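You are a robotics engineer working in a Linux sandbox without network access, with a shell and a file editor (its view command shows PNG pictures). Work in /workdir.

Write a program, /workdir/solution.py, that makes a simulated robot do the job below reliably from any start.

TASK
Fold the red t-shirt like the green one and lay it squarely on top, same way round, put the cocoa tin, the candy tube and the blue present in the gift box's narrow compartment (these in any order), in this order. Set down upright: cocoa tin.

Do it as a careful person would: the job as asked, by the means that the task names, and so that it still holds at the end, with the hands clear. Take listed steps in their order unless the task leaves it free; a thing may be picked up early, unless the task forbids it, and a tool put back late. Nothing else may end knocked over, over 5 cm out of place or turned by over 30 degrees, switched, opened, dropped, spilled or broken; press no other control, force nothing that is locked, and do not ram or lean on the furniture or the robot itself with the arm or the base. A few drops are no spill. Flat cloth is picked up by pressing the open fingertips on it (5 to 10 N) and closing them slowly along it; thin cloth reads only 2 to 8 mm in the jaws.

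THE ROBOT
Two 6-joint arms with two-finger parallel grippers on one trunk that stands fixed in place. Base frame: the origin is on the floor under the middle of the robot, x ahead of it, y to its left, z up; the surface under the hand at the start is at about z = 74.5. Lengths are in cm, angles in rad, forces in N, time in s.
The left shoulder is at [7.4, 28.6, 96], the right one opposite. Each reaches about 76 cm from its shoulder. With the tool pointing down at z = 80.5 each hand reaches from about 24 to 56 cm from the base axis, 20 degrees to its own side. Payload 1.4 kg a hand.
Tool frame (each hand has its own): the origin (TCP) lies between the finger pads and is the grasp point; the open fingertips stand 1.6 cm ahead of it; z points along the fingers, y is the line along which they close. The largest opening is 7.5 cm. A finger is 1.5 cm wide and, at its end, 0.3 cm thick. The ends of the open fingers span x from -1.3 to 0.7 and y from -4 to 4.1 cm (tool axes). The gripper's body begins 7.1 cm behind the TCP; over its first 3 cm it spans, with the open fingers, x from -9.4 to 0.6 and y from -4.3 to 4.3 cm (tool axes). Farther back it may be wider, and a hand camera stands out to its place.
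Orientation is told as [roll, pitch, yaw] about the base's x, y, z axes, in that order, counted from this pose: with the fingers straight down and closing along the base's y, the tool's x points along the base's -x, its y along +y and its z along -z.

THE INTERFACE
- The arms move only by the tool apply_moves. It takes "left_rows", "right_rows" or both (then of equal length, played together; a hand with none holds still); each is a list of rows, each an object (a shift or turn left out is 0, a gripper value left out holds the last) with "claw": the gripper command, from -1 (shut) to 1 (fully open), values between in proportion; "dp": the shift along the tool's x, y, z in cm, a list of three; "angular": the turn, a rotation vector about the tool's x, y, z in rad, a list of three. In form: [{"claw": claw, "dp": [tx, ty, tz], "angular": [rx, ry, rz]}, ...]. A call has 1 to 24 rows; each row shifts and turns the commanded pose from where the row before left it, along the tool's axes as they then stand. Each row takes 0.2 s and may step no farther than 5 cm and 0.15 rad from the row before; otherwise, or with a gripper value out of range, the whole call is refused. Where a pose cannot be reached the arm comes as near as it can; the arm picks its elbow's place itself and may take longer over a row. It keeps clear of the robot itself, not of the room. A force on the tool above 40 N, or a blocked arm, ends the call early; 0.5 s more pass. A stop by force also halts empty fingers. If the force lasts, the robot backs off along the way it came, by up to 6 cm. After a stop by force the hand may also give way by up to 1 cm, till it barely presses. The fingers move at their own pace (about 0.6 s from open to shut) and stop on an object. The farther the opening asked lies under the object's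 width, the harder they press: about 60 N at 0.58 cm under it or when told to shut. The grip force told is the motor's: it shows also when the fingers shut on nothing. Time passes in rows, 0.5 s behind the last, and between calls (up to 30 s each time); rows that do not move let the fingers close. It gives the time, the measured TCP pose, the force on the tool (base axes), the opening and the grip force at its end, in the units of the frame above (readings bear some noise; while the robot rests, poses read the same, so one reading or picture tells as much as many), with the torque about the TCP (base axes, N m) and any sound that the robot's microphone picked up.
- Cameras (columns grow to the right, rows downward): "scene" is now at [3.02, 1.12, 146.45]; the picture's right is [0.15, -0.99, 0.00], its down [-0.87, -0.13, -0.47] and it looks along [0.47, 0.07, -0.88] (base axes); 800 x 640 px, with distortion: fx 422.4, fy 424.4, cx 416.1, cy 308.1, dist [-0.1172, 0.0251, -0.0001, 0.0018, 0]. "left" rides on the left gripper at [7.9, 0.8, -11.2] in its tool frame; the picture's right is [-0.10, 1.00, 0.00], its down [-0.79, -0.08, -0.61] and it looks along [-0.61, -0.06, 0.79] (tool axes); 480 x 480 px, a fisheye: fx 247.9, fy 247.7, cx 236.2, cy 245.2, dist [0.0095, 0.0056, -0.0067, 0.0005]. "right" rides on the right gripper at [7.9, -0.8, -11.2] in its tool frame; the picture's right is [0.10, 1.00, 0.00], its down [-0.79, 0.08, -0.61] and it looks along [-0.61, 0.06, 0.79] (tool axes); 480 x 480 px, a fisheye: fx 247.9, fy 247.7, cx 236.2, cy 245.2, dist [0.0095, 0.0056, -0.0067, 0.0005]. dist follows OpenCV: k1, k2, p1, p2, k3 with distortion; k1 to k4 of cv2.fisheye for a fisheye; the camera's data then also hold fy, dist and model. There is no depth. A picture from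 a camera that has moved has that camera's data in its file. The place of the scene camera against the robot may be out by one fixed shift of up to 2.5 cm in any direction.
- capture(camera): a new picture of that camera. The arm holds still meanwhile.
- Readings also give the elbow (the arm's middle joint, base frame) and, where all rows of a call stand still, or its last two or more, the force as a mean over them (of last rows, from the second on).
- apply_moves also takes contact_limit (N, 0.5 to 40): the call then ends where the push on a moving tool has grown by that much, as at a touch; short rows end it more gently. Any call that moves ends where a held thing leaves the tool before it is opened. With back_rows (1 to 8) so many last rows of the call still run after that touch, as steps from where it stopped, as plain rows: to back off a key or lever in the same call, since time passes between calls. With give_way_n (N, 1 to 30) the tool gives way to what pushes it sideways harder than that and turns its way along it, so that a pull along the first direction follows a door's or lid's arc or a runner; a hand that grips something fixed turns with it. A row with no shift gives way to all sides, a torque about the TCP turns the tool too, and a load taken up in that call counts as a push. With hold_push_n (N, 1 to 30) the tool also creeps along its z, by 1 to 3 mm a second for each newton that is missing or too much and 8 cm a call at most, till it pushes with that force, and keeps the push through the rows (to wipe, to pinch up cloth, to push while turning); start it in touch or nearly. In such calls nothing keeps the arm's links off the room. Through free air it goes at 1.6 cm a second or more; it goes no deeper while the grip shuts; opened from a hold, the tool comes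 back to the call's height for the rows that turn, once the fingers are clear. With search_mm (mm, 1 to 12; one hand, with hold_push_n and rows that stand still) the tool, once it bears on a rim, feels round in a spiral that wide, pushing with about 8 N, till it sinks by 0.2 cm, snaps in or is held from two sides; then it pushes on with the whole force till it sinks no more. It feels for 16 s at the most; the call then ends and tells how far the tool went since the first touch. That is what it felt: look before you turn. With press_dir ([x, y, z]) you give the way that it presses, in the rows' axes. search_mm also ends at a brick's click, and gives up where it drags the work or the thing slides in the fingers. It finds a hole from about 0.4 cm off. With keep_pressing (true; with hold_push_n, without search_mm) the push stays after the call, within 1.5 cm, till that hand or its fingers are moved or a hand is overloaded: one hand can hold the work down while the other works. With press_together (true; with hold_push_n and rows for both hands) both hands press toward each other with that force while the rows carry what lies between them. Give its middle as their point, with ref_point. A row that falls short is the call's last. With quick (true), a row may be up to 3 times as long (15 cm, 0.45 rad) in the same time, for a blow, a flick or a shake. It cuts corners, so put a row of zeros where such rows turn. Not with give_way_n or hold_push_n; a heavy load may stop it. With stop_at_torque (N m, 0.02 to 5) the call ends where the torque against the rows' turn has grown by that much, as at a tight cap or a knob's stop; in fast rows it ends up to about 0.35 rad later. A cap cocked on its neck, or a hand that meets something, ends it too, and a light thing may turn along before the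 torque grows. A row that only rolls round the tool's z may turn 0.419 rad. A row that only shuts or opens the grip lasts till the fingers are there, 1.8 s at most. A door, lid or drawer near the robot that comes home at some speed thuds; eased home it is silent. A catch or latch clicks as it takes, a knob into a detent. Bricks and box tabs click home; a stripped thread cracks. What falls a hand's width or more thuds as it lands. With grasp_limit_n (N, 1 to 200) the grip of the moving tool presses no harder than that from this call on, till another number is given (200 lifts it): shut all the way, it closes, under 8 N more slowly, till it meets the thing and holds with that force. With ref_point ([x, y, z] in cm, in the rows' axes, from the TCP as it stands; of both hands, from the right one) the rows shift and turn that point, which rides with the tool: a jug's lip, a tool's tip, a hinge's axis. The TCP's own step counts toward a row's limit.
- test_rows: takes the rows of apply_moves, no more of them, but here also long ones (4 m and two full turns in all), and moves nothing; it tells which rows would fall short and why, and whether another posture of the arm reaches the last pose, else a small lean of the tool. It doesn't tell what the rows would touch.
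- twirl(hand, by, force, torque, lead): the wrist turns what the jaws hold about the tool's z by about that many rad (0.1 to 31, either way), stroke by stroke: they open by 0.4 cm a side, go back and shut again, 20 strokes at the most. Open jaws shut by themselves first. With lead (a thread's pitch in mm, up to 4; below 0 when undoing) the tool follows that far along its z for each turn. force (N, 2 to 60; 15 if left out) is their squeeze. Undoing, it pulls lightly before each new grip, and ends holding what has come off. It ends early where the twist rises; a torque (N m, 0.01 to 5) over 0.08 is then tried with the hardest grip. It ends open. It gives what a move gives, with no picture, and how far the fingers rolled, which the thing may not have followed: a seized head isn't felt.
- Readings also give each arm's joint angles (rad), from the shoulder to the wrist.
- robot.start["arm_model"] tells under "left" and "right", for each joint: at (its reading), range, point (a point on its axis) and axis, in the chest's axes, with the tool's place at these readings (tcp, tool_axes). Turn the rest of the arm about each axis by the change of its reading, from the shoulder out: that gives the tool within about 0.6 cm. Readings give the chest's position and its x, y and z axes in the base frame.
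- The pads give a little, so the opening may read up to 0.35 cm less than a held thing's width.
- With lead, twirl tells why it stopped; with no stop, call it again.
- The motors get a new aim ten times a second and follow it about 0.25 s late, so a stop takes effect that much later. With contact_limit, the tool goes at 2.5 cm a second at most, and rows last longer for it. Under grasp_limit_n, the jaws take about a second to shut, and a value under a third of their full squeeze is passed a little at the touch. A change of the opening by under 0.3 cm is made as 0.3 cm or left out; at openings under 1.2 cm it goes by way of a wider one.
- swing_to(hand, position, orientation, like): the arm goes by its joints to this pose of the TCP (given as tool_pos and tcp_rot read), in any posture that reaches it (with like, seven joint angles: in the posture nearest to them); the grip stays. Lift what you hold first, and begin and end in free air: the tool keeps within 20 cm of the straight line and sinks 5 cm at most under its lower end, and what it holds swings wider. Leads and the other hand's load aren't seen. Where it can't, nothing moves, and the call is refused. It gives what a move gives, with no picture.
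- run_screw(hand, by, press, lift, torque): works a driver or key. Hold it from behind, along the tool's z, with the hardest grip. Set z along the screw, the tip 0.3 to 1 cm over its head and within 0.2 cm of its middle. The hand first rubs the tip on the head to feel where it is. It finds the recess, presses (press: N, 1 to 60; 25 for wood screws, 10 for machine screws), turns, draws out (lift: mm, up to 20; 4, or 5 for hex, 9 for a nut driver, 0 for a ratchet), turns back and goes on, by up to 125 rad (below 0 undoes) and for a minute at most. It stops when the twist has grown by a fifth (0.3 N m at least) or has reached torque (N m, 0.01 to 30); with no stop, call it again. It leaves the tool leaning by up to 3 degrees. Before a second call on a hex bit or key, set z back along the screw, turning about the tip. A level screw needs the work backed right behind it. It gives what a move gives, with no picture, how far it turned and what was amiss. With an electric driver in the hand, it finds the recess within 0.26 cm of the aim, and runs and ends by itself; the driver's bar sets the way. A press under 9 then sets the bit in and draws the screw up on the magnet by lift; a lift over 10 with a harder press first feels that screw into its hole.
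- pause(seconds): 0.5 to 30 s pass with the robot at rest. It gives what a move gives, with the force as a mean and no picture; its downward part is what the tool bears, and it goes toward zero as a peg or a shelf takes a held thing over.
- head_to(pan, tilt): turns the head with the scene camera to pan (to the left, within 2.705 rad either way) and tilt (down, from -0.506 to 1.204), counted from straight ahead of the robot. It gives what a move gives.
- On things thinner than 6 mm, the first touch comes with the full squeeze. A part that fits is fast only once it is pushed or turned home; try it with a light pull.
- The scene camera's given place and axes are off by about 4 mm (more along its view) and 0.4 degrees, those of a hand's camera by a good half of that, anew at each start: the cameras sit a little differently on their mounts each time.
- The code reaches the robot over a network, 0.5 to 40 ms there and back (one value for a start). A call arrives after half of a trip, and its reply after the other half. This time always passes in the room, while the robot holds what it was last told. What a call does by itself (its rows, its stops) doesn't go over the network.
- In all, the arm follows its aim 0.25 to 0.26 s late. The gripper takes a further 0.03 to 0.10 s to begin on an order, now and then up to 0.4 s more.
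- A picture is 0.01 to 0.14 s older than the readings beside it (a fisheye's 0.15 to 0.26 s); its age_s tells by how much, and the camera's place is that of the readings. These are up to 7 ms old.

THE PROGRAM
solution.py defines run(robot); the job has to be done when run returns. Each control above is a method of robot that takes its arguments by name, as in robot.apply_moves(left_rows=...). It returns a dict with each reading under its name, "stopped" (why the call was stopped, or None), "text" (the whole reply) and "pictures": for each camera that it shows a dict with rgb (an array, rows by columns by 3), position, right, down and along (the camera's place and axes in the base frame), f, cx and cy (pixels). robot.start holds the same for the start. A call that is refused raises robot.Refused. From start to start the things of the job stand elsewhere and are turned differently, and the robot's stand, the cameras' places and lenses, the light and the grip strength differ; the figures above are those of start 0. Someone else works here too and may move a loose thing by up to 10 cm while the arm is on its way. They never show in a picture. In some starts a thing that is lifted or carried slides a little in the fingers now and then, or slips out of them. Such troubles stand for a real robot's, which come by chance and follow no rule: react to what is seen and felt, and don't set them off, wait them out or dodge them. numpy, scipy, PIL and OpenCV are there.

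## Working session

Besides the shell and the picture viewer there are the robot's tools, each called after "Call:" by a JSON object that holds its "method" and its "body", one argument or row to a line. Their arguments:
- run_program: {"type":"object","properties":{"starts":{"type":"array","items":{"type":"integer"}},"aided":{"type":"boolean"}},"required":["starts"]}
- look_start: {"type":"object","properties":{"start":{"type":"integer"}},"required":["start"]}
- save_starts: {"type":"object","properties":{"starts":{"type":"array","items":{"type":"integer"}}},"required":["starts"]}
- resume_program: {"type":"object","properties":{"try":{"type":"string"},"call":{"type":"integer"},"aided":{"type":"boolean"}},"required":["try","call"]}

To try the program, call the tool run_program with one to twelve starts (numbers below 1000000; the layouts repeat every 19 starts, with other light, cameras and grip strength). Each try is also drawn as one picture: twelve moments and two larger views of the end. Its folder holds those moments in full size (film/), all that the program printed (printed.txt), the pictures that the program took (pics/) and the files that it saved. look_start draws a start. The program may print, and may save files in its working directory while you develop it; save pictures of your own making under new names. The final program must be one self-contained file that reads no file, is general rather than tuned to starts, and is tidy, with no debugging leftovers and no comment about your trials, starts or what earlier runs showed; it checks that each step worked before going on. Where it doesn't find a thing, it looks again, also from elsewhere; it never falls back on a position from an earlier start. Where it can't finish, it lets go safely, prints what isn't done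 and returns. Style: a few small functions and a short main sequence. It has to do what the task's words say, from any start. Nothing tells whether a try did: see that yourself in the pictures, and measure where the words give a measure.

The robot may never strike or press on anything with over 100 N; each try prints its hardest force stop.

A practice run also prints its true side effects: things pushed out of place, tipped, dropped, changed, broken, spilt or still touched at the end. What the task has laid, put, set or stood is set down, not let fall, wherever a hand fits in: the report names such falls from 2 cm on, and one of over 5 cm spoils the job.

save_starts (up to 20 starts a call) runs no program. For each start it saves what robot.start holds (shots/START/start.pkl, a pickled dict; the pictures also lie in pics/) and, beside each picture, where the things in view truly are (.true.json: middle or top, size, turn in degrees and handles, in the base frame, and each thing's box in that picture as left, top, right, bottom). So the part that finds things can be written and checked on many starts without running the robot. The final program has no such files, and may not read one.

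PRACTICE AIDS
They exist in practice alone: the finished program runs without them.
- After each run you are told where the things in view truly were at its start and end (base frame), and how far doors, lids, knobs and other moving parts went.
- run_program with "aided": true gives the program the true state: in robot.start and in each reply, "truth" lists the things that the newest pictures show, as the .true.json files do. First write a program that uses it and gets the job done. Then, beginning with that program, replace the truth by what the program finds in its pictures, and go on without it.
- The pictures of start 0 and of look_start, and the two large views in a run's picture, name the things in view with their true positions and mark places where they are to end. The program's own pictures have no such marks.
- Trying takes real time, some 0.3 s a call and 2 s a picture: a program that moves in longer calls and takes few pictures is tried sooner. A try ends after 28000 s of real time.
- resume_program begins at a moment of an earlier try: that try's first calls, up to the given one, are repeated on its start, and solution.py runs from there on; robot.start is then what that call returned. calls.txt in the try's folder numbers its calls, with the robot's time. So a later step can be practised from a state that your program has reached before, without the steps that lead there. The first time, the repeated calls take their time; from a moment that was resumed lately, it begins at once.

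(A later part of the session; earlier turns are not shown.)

```bash
cd /workdir; cat p0_head.py p1_arm.py
```

```text
"""Folds the red t-shirt onto the green one and packs three gifts into the box's narrow compartment.

Lengths are in cm and angles in rad. A hand's pose is the point between its fingertips and its
angles (yaw, tilt, roll). A thing's frame has u along it, away from the robot, and v to its left.
"""
import re

import cv2
import numpy as np
from scipy.optimize import least_squares
from scipy.spatial.transform import Rotation

rad = np.radians
UP = np.array([0., 0., 1.])
TABLE, CLOTH, BOX_FLOOR, PILE_EDGE, PILE_TOP, RIM = 74.5, 74.8, 74.9, 76.1, 77., 77.5


class Trouble(Exception):
    """A step did not work."""


def unit(angle):
    return np.array([np.cos(angle), np.sin(angle)])


def heading(v):
    return np.arctan2(v[1], v[0])


def xyz(xy, z):
    return np.array([xy[0], xy[1], z], float)


def turned(vector):
    return Rotation.from_rotvec(vector).as_matrix()


def between(R, S):
    return Rotation.from_matrix(R.T @ S).as_rotvec()


class Frame:
    """A place and heading on the table."""

    def __init__(self, origin, yaw):
        self.o, self.yaw = np.array(origin[:2], float), yaw
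        self.u, self.v = unit(yaw), unit(yaw + np.pi / 2)

    def __call__(self, u, v, z=None):
        p = self.o + u * self.u + v * self.v
        return p if z is None else xyz(p, z)

    def local(self, points):
        return (np.asarray(points)[..., :2] - self.o) @ np.c_[self.u, self.v]

    def world(self, points):
        return self.o + points @ np.array([self.u, self.v])

    def shifted(self, by):
        return Frame(self.o + by, self.yaw)


# ---------------------------------------------------------------- the arms

BASE = {'left': np.array([6., 30.]), 'right': np.array([6., -30.])}
DOWN = np.diag([-1., 1., -1.])
TIP, HAND_GAP = 1.6, 3.
STIFFNESS = 100 * np.array([80., 80, 80, 10, 10, 10])
PARK = {'left': ((22, 50, 98), rad([50, 0, 0])), 'right': ((29, -31, 111), rad([0, 32, 0]))}
# An arm as balls: link (0 hand, 1 wrist, 2 forearm, 3 upper arm), place in that link, radius.
BALLS = np.array([
    [0, 0, 0, 0, .5], [0, -3.6, 0, -3.8, 1.2], [0, -1.5, 5.6, -9, .4], [0, -1.5, -5.6, -9, .4],
    [0, -9, 4.8, -9, .5], [0, -9, -4.8, -9, .5], [0, -9.6, 0, -9.6, .8], [0, -4.6, 0, -12.5, 2.6],
    [0, 9.7, 0, -12.5, 1.4], [0, 7, 0, -12, 1], [0, 4.5, 0, -12, 1], [0, 1.5, 0, -12, 1], [0, -4.6, 0, -16.2, 3.6],
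    [1, -7.1, 0, 0, 3.5], [1, -3.5, 0, 0, 3.5], [1, 2.8, 0, 3, 1.5], [1, -.8, 0, -3.5, 4.3], [1, 0, 0, -6.6, 4.7],
    [2, -.5, 0, -4, 4.3], [2, -1.5, 0, -10, 3.4], [2, -1.2, 0, -13.5, 3.3], [2, -1, 0, -17, 3.2], [2, -1.5, 0, -22.5, 6],
    [3, 1, 0, -7, 4.5], [3, .5, 0, -16, 4.5]])
PLATE_MIDDLE, PLATE_HALF = np.array([-5.1, 0, -9 - TIP]), np.array([4.6, 5.4, 1])
RADII = BALLS[:, 4]


def tool(angles):
    """The tool's axes: turned by yaw, the fingers tilted that way and rolled to its left."""
    return Rotation.from_euler('ZXY', [angles[0], angles[2], -angles[1]]).as_matrix() @ DOWN


def angles_of(R):
    yaw, roll, pitch = Rotation.from_matrix(R @ DOWN).as_euler('ZXY')
    return np.array([yaw, -pitch, roll])


def posture(side, p, R):
    """The joints' places and axes in this pose, and how far (rad) the elbow and the others stay from their ends."""
    wrist = p - 4.4 * R[:, 0] - (16.6 + TIP) * R[:, 2]
    out = xyz(unit(heading(wrist[:2] - BASE[side])), 0)
    across = np.array([-out[1], out[0], 0])
    lean = np.arctan2(R[:, 2] @ out, R[2, 2]) % (2 * np.pi)
    shoulder = xyz(BASE[side], 96) + 2 * out
    fourth = wrist - 7.4 * (np.sin(lean) * out + np.cos(lean) * UP)
    r, z = (fourth - shoulder) @ out, fourth[2] - 96
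    c = (r * r + z * z - 26.4 ** 2 - 25.2 ** 2) / (2 * 26.4 * 25.2)
    bend = np.arccos(np.clip(c, -1, 1))
    upper = np.arctan2(r, z) - np.arctan2(25.2 * np.sin(bend), 26.4 + 25.2 * np.cos(bend))
    elbow = shoulder + 26.4 * (np.sin(upper) * out + np.cos(upper) * UP)
    fifth = np.cos(lean) * out - np.sin(lean) * UP
    twist = np.arctan2(fifth @ R[:, 1], fifth @ R[:, 0])
    room = np.array([bend - .25 - 5 * max(c - 1, 0), min(2.81 - bend, 1.536 - abs(lean - upper - bend - .24), 2.059 - abs(twist))])
    return (np.array([shoulder - 2 * out, shoulder, elbow, fourth, wrist, wrist]),
            np.array([UP, across, across, across, fifth, R[:, 2]]), room)


def shape(side, p, R):
    """The middles of the arm's balls in this pose, and the joints' room."""
    places, axes, room = posture(side, p, R)
    origins, frames = [p - TIP * R[:, 2]], [R]
    for k in (4, 3, 2):
        z = places[k] - places[k - 1]
        z /= np.linalg.norm(z)
        origins.append(places[k])
        frames.append(np.c_[np.cross(axes[1], z), axes[1], z])
    link = BALLS[:, 0].astype(int)
    return np.array(origins)[link] + np.einsum('kij,kj->ki', np.array(frames)[link], BALLS[:, 1:4]), room


def beyond(offsets):
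    """The signed distance from the corner in which all of a row's offsets are below zero."""
    return np.linalg.norm(np.maximum(offsets, 0), axis=1) + np.minimum(offsets.max(1), 0)


def pushing(side, p, R, force):
    """The pose to command so that the soft arm, held at p and R, pushes with that force."""
    places, axes, _ = posture(side, p, R)
    levers = np.cross(axes, p - places)
    give = levers @ force / STIFFNESS
    return p + give @ levers, turned(give @ axes) @ R


class Arm:
    """One arm: p, R, angles and gap are what it was told; at, axes, width and force are what it reads."""

    def __init__(self, side, reply):
        self.side = side
        self.read(reply)
        self.stay()
        self.gap = self.width

    def stay(self):
        self.p, self.R, self.angles = self.at, self.axes, angles_of(self.axes)

    def read(self, reply):
        self.axes = Rotation.from_euler('xyz', reply[self.side + '_tcp_rot']).as_matrix() @ DOWN
        self.at = np.array(reply[self.side + '_tool_pos']) + TIP * self.axes[:, 2]
        self.width, self.force = reply[self.side + '_width'], np.array(reply[self.side + '_force'])

    def row(self, p, R, gap):
        shift = self.R.T @ (p - TIP * R[:, 2] - self.p + TIP * self.R[:, 2])
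        turn = between(self.R, R)
        self.p, self.R, self.gap = p, R, gap
        return {'dp': shift.tolist(), 'angular': turn.tolist(), 'claw': float(np.clip(gap / 3.75 - 1, -1, 1))}

    def drop(self, gap):
        """How far the lowest corner of the fingertips lies below the point between them."""
        return max(1.3 * self.R[2, 0], -.7 * self.R[2, 0]) + (gap / 2 + .3) * abs(self.R[2, 1])


class Rig:
    """Both arms, moved within their reach and clear of each other, the table and the wall."""

    def __init__(self, robot):
        self.robot = robot
        self.L, self.R = self.arms = Arm('left', robot.start), Arm('right', robot.start)
        self.wall, self.spare = -42., np.array([.3, .12])

    def read(self, reply):
        for arm in self.arms:
            arm.read(reply)
        return reply

    def lacks(self, poses, floor):
        """What (cm) the poses {arm: (point, axes)} lack of a safe distance from every limit."""
        every = [poses.get(arm, (arm.p, arm.R)) for arm in self.arms]
        shapes = [shape(arm.side, *pose) for arm, pose in zip(self.arms, every)]
        lack = []
        for arm, (balls, room), (other, _), (p, R) in zip(self.arms, shapes, shapes[::-1], every):
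            x, y, z = balls.T
            platform = beyond(np.c_[x - 16, z - 86]) - RADII
            foot = beyond(np.c_[np.linalg.norm(balls[:, :2] - BASE[arm.side], axis=1), z - 99]) - RADII
            plate = beyond(np.abs((other - p) @ R - PLATE_MIDDLE) - PLATE_HALF) - RADII
            lack.append(HAND_GAP - plate.min())
            if arm in poses:
                lack += [20 * (self.spare - room).max(), 1.2 - platform.min(), 8 - foot[:18].min(),
                         floor + 2 - (z - RADII)[2:].min(), self.wall - (y - RADII - np.clip(4 - x / 3, 0, 3))[2:].min()]
        gaps = np.linalg.norm(shapes[0][0][:, None] - shapes[1][0], axis=-1) - RADII - RADII[:, None]
        return np.maximum(np.r_[lack, HAND_GAP - gaps.min(1)], 0)

    def orient(self, wishes, floor=TABLE, weights=(1, 1, 1), lean=0., inertia=0.):
        """The poses nearest to the wishes {arm: (point, angles)} that the arms can take together."""
        wish = np.concatenate([angles for _, angles in wishes.values()])
        weights = np.tile(weights, len(wishes))

        def poses(change):
            angles = (wish + lean + change).reshape(-1, 3)
            return {arm: (np.array(p, float), a) for (arm, (p, _)), a in zip(wishes.items(), angles)}

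        def cost(change):
            lack = self.lacks({arm: (p, tool(angles)) for arm, (p, angles) in poses(change).items()}, floor)
            return np.r_[weights * (lean + change), 2 * lack, inertia * change]

        return poses(least_squares(cost, np.zeros(len(wish)), x_scale=.15, ftol=1e-3, xtol=1e-3).x)

    def rows(self, ways, step, least):
        """The poses of the rows that lead straight through {arm: [(point, axes, gap), ...]}; what is None stays."""
        plan = {arm: [(arm.p, arm.R, arm.gap)] for arm in ways}
        for goals in zip(*ways.values()):
            legs = {}
            for arm, goal in zip(ways, goals):
                p, R, gap = plan[arm][-1]
                q, S, wide = (old if new is None else new for old, new in zip((p, R, gap), goal))
                legs[arm] = p, q - p, R, between(R, S), gap, wide - gap
            sizes = np.array([[np.linalg.norm(leg[1]), np.linalg.norm(leg[3])] for leg in legs.values()])
            n = int(np.ceil(max(least, (sizes / [step, .13]).max(), (sizes @ [1, TIP]).max() / 4.9)))
            for arm, (p, shift, R, turn, gap, widen) in legs.items():
                plan[arm] += [(p + shift * t, R @ turned(turn * t), gap + widen * t) for t in np.arange(1, n + 1) / n]
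        return {arm: poses[1:] for arm, poses in plan.items()}

    def move(self, ways, step=3., rows=1, **options):
        """Plays such rows, and goes on past a few that the arm cannot quite reach."""
        plan, lapses = self.rows(ways, step, rows), 0
        while any(plan.values()):
            call = {arm.side + '_rows': [arm.row(*pose) for pose in poses[:24]] for arm, poses in plan.items()}
            reply = self.read(self.robot.apply_moves(**call, **options))
            short = [re.search(r'\d+', text) for key, text in reply.items() if 'out of reach' in key]
            plan = {arm: poses[int(short[0][0]) if short else 24:] for arm, poses in plan.items()}
            if reply['stopped'] or short:
                lapses += 1
                say('LAPSE', reply['stopped'], [text for key, text in reply.items() if 'out of reach' in key])
                for arm in plan:
                    arm.stay()
                if not short or lapses > 4:
                    raise Trouble(reply['stopped'] or 'a pose is out of reach')
                plan = self.rows(plan, step, 1)

    def travel(self, *stops, step=4.4, floor=TABLE, weights=(1, 1, 1), gap=None):
        """Moves through stops {arm: (point, angles)}, leaning the hands on the way as they need."""
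        poses = {arm: (arm.p, arm.angles) for arm in stops[0]}
        ways = {arm: [] for arm in poses}
        for stop in stops:
            start, goal, lean = poses, self.orient(stop, floor, weights), 0.
            n = int(np.ceil(max(max(np.linalg.norm(goal[arm][0] - start[arm][0]) / step,
                                    np.linalg.norm(goal[arm][1] - start[arm][1]) / .125, 1) for arm in ways)))
            for t in np.arange(1, n + 1) / n:
                wishes = {arm: tuple(a + (b - a) * t for a, b in zip(start[arm], goal[arm])) for arm in ways}
                poses = self.orient(wishes, floor, weights, lean, 1.5 * (t < 1))
                lean = np.concatenate([poses[arm][1] - wishes[arm][1] for arm in ways])
                for arm, (p, angles) in poses.items():
                    ways[arm].append((p, tool(angles), gap))
        self.move(ways, step=step * 1.01)
        for arm, (_, angles) in poses.items():
            arm.angles = angles

    def shift(self, shifts, step=1.5, floor=TABLE - 5, gap=None):
        """Shifts the commands by {arm: vector}, leaning the hands no more than they must."""
        self.travel({arm: (arm.p + by, arm.angles) for arm, by in shifts.items()}, step=step, floor=floor, weights=(3, 3, 3), gap=gap)

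    def settle(self, goals, tries=2):
        """Shifts the commands until the readings are at the goals {arm: point}."""
        for _ in range(tries):
            off = {arm: .8 * np.clip(goal - arm.at, -2, 2) for arm, goal in goals.items()}
            if max(np.linalg.norm(o) for o in off.values()) < .25:
                break
            self.shift(off, step=.8)

    def jaws(self, arms, gap, **options):
        self.move({arm: [(None, None, gap)] for arm in arms}, rows=2, **options)

    def park(self, *arms):
        """Lifts the hands and takes them out of the scene camera's view."""
        arms = [arm for arm in arms or self.arms if np.linalg.norm(arm.p - PARK[arm.side][0]) > 3]
        if arms:
            self.travel({arm: (xyz(arm.p, max(arm.p[2], 88)), arm.angles) for arm in arms}, {arm: PARK[arm.side] for arm in arms})
```

```bash
cd /workdir; cat p2_see.py
```

```text
# ---------------------------------------------------------------- seeing

def mirrored(half):
    half = np.array(half, float)
    return np.vstack([half, half[::-1] * [1, -1]])


SHIRT = mirrored([(0, 16.65), (26.2, 16.65), (25, 20.5), (34, 26), (41.1, 14.3), (44.1, 6.8), (45.1, 5.4), (43.6, 2.4)])
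PILE = mirrored([(-11.3, 3), (-10.5, 8.15), (1.2, 8.75), (8.8, 8.95), (9.9, 6), (10.8, 4.9), (9.6, 2.2)])
BOX = mirrored([(-18, 12.5), (18, 12.5)])
HEAD_POSES = (.15, 1.05), (-.2, 1.), (.45, 1.1)


def disc(size):
    return cv2.getStructuringElement(cv2.MORPH_ELLIPSE, (size, size))


def closed(mask, size):
    return cv2.morphologyEx(mask.astype(np.uint8), cv2.MORPH_CLOSE, disc(size)) > 0


def opened(mask, size=3):
    return cv2.morphologyEx(mask.astype(np.uint8), cv2.MORPH_OPEN, np.ones((size, size))) > 0


def grown(mask, size):
    return cv2.dilate(mask.astype(np.uint8), np.ones((size, size))) > 0


def largest(mask):
    n, labels, stats, _ = cv2.connectedComponentsWithStats(opened(mask).astype(np.uint8))
    return labels == 1 + stats[1:, 4].argmax() if n > 1 else labels > 0


def core(mask):
    """The inner part of a mask's convex hull."""
    hull = np.zeros(mask.shape, np.uint8)
    if mask.any():
        cv2.fillConvexPoly(hull, cv2.convexHull(cv2.findNonZero(mask.astype(np.uint8))), 1)
    return cv2.erode(hull, disc(41)) > 0


def hit(eye, rays, z):
    """Where the rays meet the level z."""
    return eye[:2] + rays[:, :2] * ((z - eye[2]) / np.minimum(rays[:, 2], -1e-3))[:, None]


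def outside(points, polygon):
    """The signed distance of points from a polygon."""
    edges = np.roll(polygon, -1, 0) - polygon
    d = points[:, None] - polygon
    off = d - np.clip((d * edges).sum(-1) / ((edges * edges).sum(-1) + 1e-9), 0, 1)[..., None] * edges
    crossing = ((d[..., 1] < 0) != (d[..., 1] < edges[:, 1])) & (d[..., 0] < d[..., 1] * edges[:, 0] / (edges[:, 1] + 1e-9))
    return np.linalg.norm(off, axis=-1).min(1) * np.where(crossing.sum(1) % 2, -1, 1)


def thinned(rows, count=150):
    return rows[::max(1, len(rows) // count)]


def robust_fit(misses, first, spreads, scales=(2, .8, .3)):
    """The values near 'first' (by their spreads) that make most misses small, and the share that is."""
    x = first = np.array(first, float)
    for scale in scales:
        def cost(x):
            m = misses(x)
            return np.r_[np.sign(m) * np.sqrt(np.log1p((m / scale) ** 2) * 60 / len(m)), (x - first) / spreads]
        x = least_squares(cost, x, x_scale=spreads, ftol=1e-4).x
    return x, np.mean(np.abs(misses(x)) < .6)


class View:
    """A picture, its camera, and where it shows which colours."""

    def __init__(self, picture, shift=0.):
        self.eye = np.array(picture['position'], float) + shift
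        self.axes = np.array([picture['right'], picture['down'], picture['along']], float).T
        self.K = np.array([[picture['f'], 0, picture['cx']], [0, picture['fy'], picture['cy']], [0, 0, 1.]])
        self.dist = np.array(picture['dist'], float)
        self.lens = cv2.fisheye if picture['model'] == 'fisheye' else cv2
        self.colour = np.log(cv2.GaussianBlur(np.array(picture['rgb'], np.float32), (0, 0), .7) + 6)
        r, g, b = self.colour.transpose(2, 0, 1)
        rg, gb, light = r - g, g - b, np.exp(r)
        table = (np.hypot(rg - .62, gb - .87) < .17) & (light > 70)
        if table.sum() > 3000:
            rg, gb = rg + .62 - np.median(rg[table]), gb + .87 - np.median(gb[table])
        self.warmth = rg + gb
        self.red = (rg - gb > .28) & (rg > .75)
        self.green = (rg < .2) & (gb - rg > .5)
        self.wood = (self.warmth > 1.02) & (rg > .35) & (light > 50) & ~self.red
        self.pale = (self.warmth < 1.02) & (light > 75) & ~self.green
        self.bare = np.hypot(rg - .65, gb - .9) < .2
        self.gold = (gb > 1.22) & (rg > .45)
        self.brown = ((rg > .86) & (gb > .7) | (rg > .6) & (rg > gb) & (light < 85)) & ~self.gold
        self.blue = (self.warmth < .8) & grown(opened((self.warmth < .4) & (rg < .17), 2), 5)
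        self.white = (self.warmth < 1.25) & (light > 80) & ~self.green
        ridges = cv2.morphologyEx(g, cv2.MORPH_TOPHAT, disc(11))
        self.stripes = (rg - gb > .03) & (rg > .5) & ((gb < .75) & (light > 65) | grown((ridges > .3) & (self.warmth < 1.5), 7))
        self.lines = (ridges > .09) & (self.warmth < 1.15) & (light > 80) & ~grown(self.stripes | self.blue, 11)
        rows, cols = np.indices(r.shape)
        self.free = np.pad(np.ones(np.subtract(r.shape, 6), bool), 3)
        self.free &= (np.hypot(cols - self.K[0, 2], rows - self.K[1, 2]) < 255) | (self.lens is cv2)

    def hide_hand(self, arm):
        """Leaves out the hand that carries this camera."""
        tips = self.pixels([arm.at + arm.axes @ [0, s * (arm.width / 2 + .8), .6] for s in (-1, 1)])
        rows, cols = np.indices(self.free.shape)
        below = rows - tips[:, 1].min() + 4
        flare = np.minimum(below, 110)
        self.free &= (below < 0) | (cols < tips[0, 0] - flare) | (cols > tips[1, 0] + flare)
        return self

    def rays(self, pixels):
        if not len(pixels):
            return np.zeros((0, 3))
        xy = self.lens.undistortPoints(np.array(pixels, float).reshape(-1, 1, 2), self.K, self.dist)[:, 0]
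        return np.c_[xy, np.ones(len(xy))] @ self.axes.T

    def pixels(self, points):
        local = (np.reshape(points, (-1, 1, 3)) - self.eye) @ self.axes
        return self.lens.projectPoints(local, np.zeros(3), np.zeros(3), self.K, self.dist)[0][:, 0]

    def border(self, mask, beside=None):
        """The rays to the outer border of a mask; with 'beside', only where that colour adjoins."""
        contours = cv2.findContours(mask.astype(np.uint8), cv2.RETR_EXTERNAL, cv2.CHAIN_APPROX_NONE)[0]
        px = np.vstack([np.zeros((0, 2), int)] + [c[:, 0] for c in contours if len(c) > 40])
        valid = self.free if beside is None else self.free & grown(opened(beside), 5)
        px = px[valid[px[:, 1], px[:, 0]]]
        inward = np.dstack(np.gradient(cv2.GaussianBlur(mask.astype(np.float32), (0, 0), 1.5))[::-1])[px[:, 1], px[:, 0]]
        return self.rays(px - .5 * inward / (np.linalg.norm(inward, axis=1, keepdims=True) + 1e-6))

    def rims(self):
        """The rays to thin, pale lines such as the tops of the box's walls."""
        return self.rays(np.argwhere(self.lines & self.free)[:, ::-1])

    def outline(self, mask, z, beside=None):
        return hit(self.eye, self.border(mask, beside), z)


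def place(points, polygon, guess=None, least=.6):
    """The frame in which the polygon fits these points best; it has to fit the least share of them."""
    if len(points) < 40:
        raise Trouble('a shirt is not to be seen')
    points = thinned(points)
    middle = polygon.mean(0)
    guesses = [guess] if guess else [Frame(points.mean(0) - Frame((0, 0), a)(*middle), a) for a in rad([-25, 0, 25])]

    def frame(x):
        return Frame(x[:2] - Frame((0, 0), x[2])(*middle), x[2])

    fits = [robust_fit(lambda x: outside(frame(x).local(points), polygon), [*g(*middle), g.yaw], [8, 8, .4]) for g in guesses]
    x, share = max(fits, key=lambda fit: fit[1])
    say('place', fr(frame(x)), round(share, 2))
    if share < least:
        raise Trouble('a shirt does not lie as it should')
    return frame(x)


class Eyes:
    """The cameras. The scene camera's place is corrected by what the pictures show."""

    def __init__(self, rig):
        self.rig, self.shift, self.head = rig, np.zeros(3), None

    def picture(self, camera):
        self.rig.read(self.rig.robot.pause(seconds=.5))
        return self.rig.robot.capture(camera=camera)['pictures'][camera]

    def scenes(self):
        """Views of the table with the arms out of the way, each with the head turned differently."""
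        self.rig.park()
        for head in HEAD_POSES:
            if head != self.head:
                self.rig.robot.head_to(pan=head[0], tilt=head[1])
                self.head = head
            yield View(self.picture('scene'), self.shift)

    def look(self, find):
        """What find(view) gives for the first view in which it has no trouble."""
        for view in self.scenes():
            try:
                return find(view)
            except Trouble as trouble:
                last = trouble
        raise last

    def hand(self, arm):
        return View(self.picture(arm.side))

    def level(self, view, outlines):
        """Corrects the scene camera's height so that outlines (rays, frame, polygon, z) have their true size."""
        def misses(x):
            return np.concatenate([
                outside(Frame(frame.o + x[3 * i + 1:3 * i + 3], frame.yaw + x[3 * i + 3]).local(
                    hit(view.eye + x[0] * UP, thinned(rays), z)), polygon)
                for i, (rays, frame, polygon, z) in enumerate(outlines)])
        x, _ = robust_fit(misses, np.zeros(1 + 3 * len(outlines)), [3] + [5, 5, .2] * len(outlines), (.8, .3))
        self.shift[2] += x[0]
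        view.eye[2] += x[0]

    def offset(self, arm, polygon, z, doubt=1.5):
        """How far the red outline lies from this polygon, seen from the hand and at its fingertips."""
        view = self.hand(arm).hide_hand(arm)
        fix = fix_hand(arm, view, view.border(opened(view.red), view.wood), lambda points: outside(points, polygon), z, doubt)
        if not fix:
            raise Trouble('the red shirt is no longer where it was')
        return -fix[0][:2]

    def error(self, arm, pile):
        """How far the hand is from where it reads, seen against the green shirt."""
        view = self.hand(arm).hide_hand(arm)
        green = largest(view.green)
        rays = view.border(green, (view.pale | view.wood) & ~core(green))
        fix = fix_hand(arm, view, rays, lambda points: outside(pile.local(points), PILE), PILE_TOP - .3, 1.5)
        if not fix:
            raise Trouble('the green shirt is no longer where it was')
        return fix[0]


def fix_hand(arm, view, rays, distances, z, doubt):
    """The shift and turn of the hand from its reading by which its rays meet the level z at distance zero."""
    points = hit(view.eye, rays, z)
    rays = thinned(rays[(np.linalg.norm(points - arm.at[:2], axis=1) < 22) & (np.abs(distances(points)) < 2 + 2 * doubt)], 200)
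    if len(rays) < 30:
        return None
    weights = np.minimum(1, 2 * (rays[:, 2] / np.linalg.norm(rays, axis=1)) ** 2) ** .7

    def misses(x):
        turn = turned(x[3:])
        return weights * distances(hit(arm.at + x[:3] + turn @ (view.eye - arm.at), rays @ turn.T, z))

    x, share = robust_fit(misses, np.zeros(6), [doubt, doubt, .5, .06, .06, .04 * doubt])
    say('fix', arm.side, x[:3].round(1), np.degrees(x[3:]).round(), round(share, 2), len(rays))
    return (x[:3], turned(x[3:])) if share > .5 else None


def off_rims(points):
    """The signed distance of points in the box's frame from the nearest of its walls' tops."""
    u, v = points.T
    off = np.array([np.abs(u) - 17.6, u - 8.8, np.abs(v) - 12.2])
    return np.where((off[0] > 1) | (off[2] > 1), np.maximum(off[0], off[2]), off[np.abs(off).argmin(0), np.arange(len(u))])


def table_edge(view):
    """The y at which the table ends on the right, just before the wall."""
    ys = np.arange(-60, -36, .25)
    px = view.pixels([(x, y, TABLE) for y in ys for x in range(40, 76, 2)]).astype(int)
    px = np.clip(px, 0, np.array(view.free.shape[::-1]) - 1)
    warmth = np.median(view.warmth[px[:, 1], px[:, 0]].reshape(len(ys), -1), 1)
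    return ys[np.argmax(warmth > warmth.max() - .27)]


def find_box(view, guess):
    """The box's frame, by the tops of its walls."""
    points = hit(view.eye, view.rims(), RIM)
    points = thinned(points[outside(guess.local(points), BOX) < 11], 300)
    fits = [robust_fit(lambda x: off_rims(Frame(x[:2], x[2]).local(points)), [*guess(u, v), guess.yaw], [8, 8, .4], (1.5, .4))
            for u, v in ((0, 0), (6, 0), (-6, 0), (0, 6), (0, -6)) if len(points) > 50]
    x, share = max(fits, key=lambda fit: fit[1], default=(None, 0))
    if share < .35:
        raise Trouble('the box is not to be seen')
    say('box', x.round(2), round(share, 2))
    return Frame(x[:2], x[2])


def find_pile(view):
    """The frames of the box and of the green shirt in it."""
    pile = place(view.outline(largest(view.green), PILE_EDGE), PILE)
    return find_box(view, pile.shifted(4.9 * pile.u)), pile


def survey(eyes, view):
    """Finds the scene camera's height and the wall. Gives the box."""
    red, rim = view.border(largest(view.red), view.wood), view.border(opened(view.pale), view.wood)
    box = find_pile(view)[0]
    rim = rim[np.abs(outside(box.local(hit(view.eye, rim, RIM)), BOX)) < 1.2]
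    eyes.level(view, [(red, place(hit(view.eye, red, CLOTH), SHIRT), SHIRT, CLOTH), (rim, box, BOX, RIM)])
    eyes.rig.wall = table_edge(view) - 1
    say('survey', eyes.rig.wall, eyes.shift.round(1))
    return box
```

```bash
cd /workdir; cat p3_cloth.py dev.py main1.py main5.py
```

```text
# ---------------------------------------------------------------- the shirt

def pinch(rig, bites, inward, gap, z=CLOTH, thinnest=.1):
    """Presses one finger on each bite {arm: xy} and one beside the cloth, draws that one in and lifts a little."""
    above = {arm: xyz(bite - inward * gap / 2, z + 1.2 + arm.drop(gap)) for arm, bite in bites.items()}
    rig.shift({arm: above[arm] - arm.at for arm in bites}, gap=gap)
    rig.settle(above)
    stroke = xyz(inward * (gap / 2 - .2), 0)
    free = {arm: (arm.p + stroke + 2 * UP, arm.angles) for arm in bites}
    press = {arm: pushing(arm.side, xyz(arm.p, z), arm.R, -7 * UP) for arm in bites}
    rig.travel({arm: (xyz(arm.p, z - .3), arm.angles) for arm in bites},
               {arm: (p, angles_of(R)) for arm, (p, R) in press.items()}, step=.7, floor=TABLE - 5, weights=(4, 4, 4))
    log(rig, 'down', bites); say('   off', [(arm.at[:2] - above[arm][:2]).round(1) for arm in bites])
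    ends = rig.orient({arm: (arm.p + stroke, arm.angles) for arm in bites}, TABLE - 5, (4, 4, 4))
    rig.move({arm: [(p, tool(angles), 0.)] for arm, (p, angles) in ends.items()}, rows=int(gap / .8))
    rig.jaws(bites, 0.)
    log(rig, 'shut', bites); say('   off', [(arm.at[:2] - bite).round(1) for arm, bite in bites.items()])
    rig.travel(free, step=1.5, floor=TABLE - 5, weights=(3, 3, 3))
    say('   widths', [arm.width for arm in bites])
    if min(arm.width for arm in bites) < thinnest:
        raise Trouble('the fingers missed the cloth')


def half_fold(rig, eyes):
    """Lays the hem on the shoulders, drawing the shirt near on the way. Gives the frame of its upper half."""
    L, R = rig.arms
    shirt, (box, _) = eyes.look(lambda view: (place(view.outline(largest(view.red), CLOTH, view.wood), SHIRT), find_pile(view)))
    across = {L: 14.8, R: -14.8}

    def hands(frame, u, height, roll=0.):
        return {arm: (frame(u, v, TABLE + height), [frame.yaw + np.pi / 2, 0, rad(roll)]) for arm, v in across.items()}

    rig.travel({L: hands(shirt, 2, 14)[L], R: ((27, -12, 97), rad([40, 20, 0]))}, gap=3.2)
    rig.travel(hands(shirt, 1.5, 12), hands(shirt, .1, 4.5, -3), weights=(1, .5, 2))
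    pinch(rig, {arm: shirt(1.7, v) + eyes.offset(arm, shirt.world(SHIRT), CLOTH, 2) for arm, v in across.items()}, shirt.u, 3.2)
    half = np.linalg.norm(L.at - R.at) / 2 + .3
    across.update({L: half, R: -half})
    near = max(30, shirt.world(SHIRT)[:, 0].min() - 1)
    clear = max(box(u, 12.5)[1] for u in (-12, 0)) + 28.5
    upper = Frame((near - 21.3, np.clip(shirt(28, 0)[1], clear, max(clear, 26))), 0.)
    say('aim', fr(upper))
    rig.travel(hands(shirt, 2, 6), hands(upper, 17, 14), hands(upper, 15.8, 25), hands(upper, 22, 21), hands(upper, 32, 14), step=2.5)
    left, right = (upper(34, v) + eyes.offset(arm, upper.world(SHIRT), CLOTH, 3) for arm, v in across.items())
    yaw = heading(left - right) - np.pi / 2
    upper = Frame((left + right) / 2 - 34 * unit(yaw), yaw)
    say('upper', fr(upper))
    end = hands(upper, 39.4, 1.6, 15)
    rig.travel(hands(upper, 35.7, 12, 5), hands(upper, 38.4, 6.5, 10), end, step=1.5, weights=(1, .5, 3))
    rig.settle({arm: p for arm, (p, _) in end.items()})
    log(rig, 'there')
    rig.jaws(across, 2.)
    rig.shift({arm: xyz(1.2 * upper.u, TABLE + .5 + arm.drop(2.) - arm.at[2]) for arm in across}, step=.8)
    rig.shift({arm: xyz(2.3 * upper.u, 0) for arm in across}, step=1.)
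    log(rig, 'wiped')
    return upper


def find_upper(view, guess, z):
    """The frame of the shirt's upper half, by the sleeves that lie flat, and the outline of all of it at the level z."""
    cloth = largest(view.red)
    points = view.outline(cloth, CLOTH, view.wood)
    upper = guess
    for reach, least in ((5, 0), (1.5, .7)):
        local = upper.local(points)
        upper = place(points[(np.abs(local[:, 1]) > 18.5) & (np.abs(outside(local, SHIRT)) < reach)], SHIRT, upper, least)
    return upper, view.outline(cloth, z)


def side_fold(rig, eyes, upper):
    """Draws the shirt toward the box by its right cuff and folds that side in. Gives the upper half's new frame."""
    L = rig.L
    (upper, outline), (box, _) = eyes.look(lambda view: (find_upper(view, upper, CLOTH), find_pile(view)))
    tell(rig, upper)
    cuff = Frame(upper(30.5, -23.85), upper.yaw - rad(30))

    def hand(u, v, height, yaw, roll):
        return {L: (upper(u, v, TABLE + height), [upper.yaw + rad(yaw), 0, rad(roll)])}

    rig.travel({L: (cuff(0, .3, 88), [cuff.yaw, 0, 0])}, {L: (cuff(0, .3, TABLE + 4.5), [cuff.yaw, 0, rad(3)])}, gap=3.2, weights=(1, .5, 2))
    offset = eyes.offset(L, thinned(outline), CLOTH, 2)
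    pinch(rig, {L: cuff(0, 1.9) + offset}, cuff.v, 3.2)
    room = outside(box.local([upper(u, -8) for u in (22, 44)]), BOX).min()
    drag = np.clip(min(room - 11, upper(24, -8)[1] - 10), 0, 9)
    say('drag', round(drag, 1))
    upper = upper.shifted(offset)
    start = hand(32, -21.3, 6, -15, 10)
    upper = upper.shifted(-drag * upper.v)
    rig.travel(start, hand(32, -21.3, 6, -15, 10), step=1.5)
    rig.travel(hand(31, -15.5, 11, 0, 5), hand(31, -7.5, 14, 0, 0), hand(30.8, 1.5, 10.5, 5, -15), hand(30.8, 7, 2.5, 15, -40), step=2)
    rig.settle({L: upper(30.8, 7, TABLE + 2.5)})
    log(rig, 'there', [L])
    rig.jaws([L], 2.5)
    rig.shift({L: xyz(upper.v * 3.5, -.3)})
    return upper.shifted(-offset)


def lay(rig, eyes, upper):
    """Lifts the shirt by its folded side and lays it on the pile, its other side first and its front over that."""
    L, R = rig.arms
    say('expect', fr(upper))
    (upper, outline), (_, pile) = eyes.look(lambda view: (find_upper(view, upper, TABLE + 1.5), find_pile(view)))
    tell(rig, upper)
    u, v = upper.local(outline).T
    near = np.median(u[(u < u.min() + 2.5) & (np.abs(v) < 6)])
    side = (v < -4) & (u > near + 2) & (u < 39)
    edge = np.poly1d(np.polyfit(u[side], v[side], 1))
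    say('near %.1f edge v %.1f..%.1f' % (near, edge(near), edge(42)))
    if STOP: raise Trouble('stop')
    along, bite, middle = {L: 38.8, R: near + 2.3}, 2.8, (near + 44.8) / 2
    lean, errors = {L: rad([-3, 0, -35]), R: rad([10, 23, 5])}, {}

    def at_edge(arm, v, z, angles):
        return {arm: (upper(along[arm], edge(along[arm]) + v, z), angles + [upper.yaw, 0, 0])}

    def lifted(v, z):
        return at_edge(L, v, z, lean[L]) | at_edge(R, v, z, lean[R])

    def over(v, height, slope=0.):
        """The hands over the pile, where the cloth runs up to them leaning left by the slope."""
        return {arm: (pile(u - middle, v + extra * np.sin(rad(slope)), PILE_TOP + height + extra * np.cos(rad(slope))) - errors[arm],
                      lean[arm] + [pile.yaw, 0, -rad(slope) / 4 * (arm is R)])
                for arm, u in along.items() for extra in [-edge(u) - bite - 5.2]}

    for arm, look, angles in ((L, rad([-3, 0, -25]), rad([0, 0, 6])), (R, rad([10, 12, 0]), rad([10, 20, 8]))):
        spot = max(along[arm] - middle, 29 - pile.o[0], -6), 4
        rig.travel({arm: (pile(*spot, 92), look + [pile.yaw, 0, 0])}, {arm: (pile(*spot, 85), look + [pile.yaw, 0, 0])}, gap=5.2)
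        errors[arm] = eyes.error(arm, pile)
        rig.travel(at_edge(arm, -3 * (arm is R), 86, angles), at_edge(arm, .2, TABLE + 6, angles), weights=(1.2, .7, 4))
        spot = upper(along[arm], edge(along[arm]) + bite) + eyes.offset(arm, thinned(outline), TABLE + 1.5, 2)
        pinch(rig, {arm: spot}, upper.v, 5.2, TABLE + .5)
        if arm is L:
            rig.travel({L: (xyz(L.p, TABLE + 3), lean[L] + [upper.yaw, 0, 0])})
    free = dict(floor=RIM, weights=(1, 1, .5))
    rig.travel(lifted(3, 90), lifted(-3, 106), over(2, 33), step=2.5, weights=(1, 1, .5))
    rig.read(rig.robot.pause(seconds=1))
    log(rig, 'hang'); snap(rig, 'right')
    rig.travel(over(1, 31), over(-6, 24), over(-10, 19), over(-9, 16.5), step=1.5, **free)
    end = over(5.2, 3, 90)
    rig.travel(over(-3, 14.5, 30), over(2, 10.5, 55), over(4.7, 6, 75), end, step=1.5, floor=RIM)
    rig.settle({arm: p for arm, (p, _) in end.items()})
    log(rig, 'laid'); snap(rig, 'left', 'right'); rig.read(rig.robot.pause(seconds=.5)); tell(rig, pile, 'LAID')
    rig.jaws(along, 5.)
    rig.shift({arm: xyz(pile.v, 6) for arm in along})
    eyes.shift[:2] -= errors[R][:2]
    return pile.shifted(-errors[R][:2])


def pat(rig, pile, v):
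    """Presses a side fold flat."""
    R = rig.R
    angles = [pile.yaw, rad(20), 0]
    rig.park(rig.L)
    for u in (-7, 0, 7):
        rig.travel({R: (pile(u, v, PILE_TOP + 8), angles)}, gap=2.)
        rig.travel({R: (pile(u, v, PILE_TOP - 1), angles)}, {R: (pile(u, v, PILE_TOP - 1.2), angles)}, step=1.5, floor=TABLE - 5)
        log(rig, 'pat', [R])
        rig.travel({R: (pile(u, v, PILE_TOP + 8), angles)}, step=3)

def say(*a):
    with open('log.txt', 'a') as f:
        print(*a, file=f)

_read = Rig.read
def _r(self, reply):
    self.last = reply
    return _read(self, reply)
Rig.read = _r

def log(rig, name, arms=None):
    say('%-7s t=%.0f' % (name, rig.last['t']), ' | '.join('%s %s d%s a%s F%s w %.2f' % (
        a.side[0], a.at.round(1), (a.p - a.at).round(1), np.degrees(angles_of(a.axes)).round(), a.force.round(0), a.width) for a in arms or rig.arms))

def truth(r, name):
    return next((t for t in r.get('truth', []) if t['name'].startswith(name)), None)

def shirt_frame(r):
    c = np.array(truth(r, 'red')['own_corners'])[:, :2]
    return Frame((c[0] + c[1]) / 2, heading(c[1] - c[0]) - np.pi / 2)

def true_frame(r, name):
    b = truth(r, name)
    return Frame(b['centre'], rad(b['yaw'] + 90))

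def fr(F):
    return '(%.1f %.1f %.0f°)' % (*F.o, np.degrees(F.yaw))

def snap(rig, *cams):
    rig.robot.pause(seconds=.5)
    for c in cams:
        r = rig.robot.capture(camera=c)
    return r

def tell(rig, F, name=''):
    t = truth(rig.last, 'red') or truth(rig.robot.pause(seconds=.5), 'red')
    if t:
        say('TRUE', name, 'corners', F.local(np.array(t['corners'])).round(1).tolist(), 'own', F.local(np.array(t['own_corners'])).round(1).tolist(), 'neck', F.local(np.array(t['neck'])).round(1), 'top', t['top_z'])

STOP = False


def run(robot):
    rig = Rig(robot)
    eyes = Eyes(rig)
    G = true_frame(robot.start, 'folded green')
    say('true', fr(shirt_frame(robot.start)), fr(true_frame(robot.start, 'flat gift')), fr(G))
    try:
        box = eyes.look(lambda view: survey(eyes, view))
        upper = half_fold(rig, eyes)
        upper = side_fold(rig, eyes, upper)
        pile = lay(rig, eyes, upper)
        next(eyes.scenes()); rig.read(robot.pause(seconds=.5)); tell(rig, G, 'END')
        pat(rig, pile, 7)
        next(eyes.scenes()); rig.read(robot.pause(seconds=.5)); tell(rig, G, 'END')
        pat(rig, pile, -7)
        next(eyes.scenes()); rig.read(robot.pause(seconds=.5)); tell(rig, G, 'END')
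    except Trouble as e:
        log(rig, 'TROUBLE'); say(e); snap(rig, 'scene', 'left', 'right')


STOP = True
def run(robot):
    rig = Rig(robot)
    eyes = Eyes(rig)
    G = true_frame(robot.start, 'folded green')
    say('true', fr(shirt_frame(robot.start)), fr(true_frame(robot.start, 'flat gift')), fr(G))
    try:
        box = eyes.look(lambda view: survey(eyes, view))
        upper = half_fold(rig, eyes)
        upper = side_fold(rig, eyes, upper)
        pile = lay(rig, eyes, upper)
        next(eyes.scenes()); rig.read(robot.pause(seconds=.5)); tell(rig, G, 'END')
        pat(rig, pile, 7)
        next(eyes.scenes()); rig.read(robot.pause(seconds=.5)); tell(rig, G, 'END')
        pat(rig, pile, -7)
        next(eyes.scenes()); rig.read(robot.pause(seconds=.5)); tell(rig, G, 'END')
    except Trouble as e:
        log(rig, 'TROUBLE'); say(e)
```

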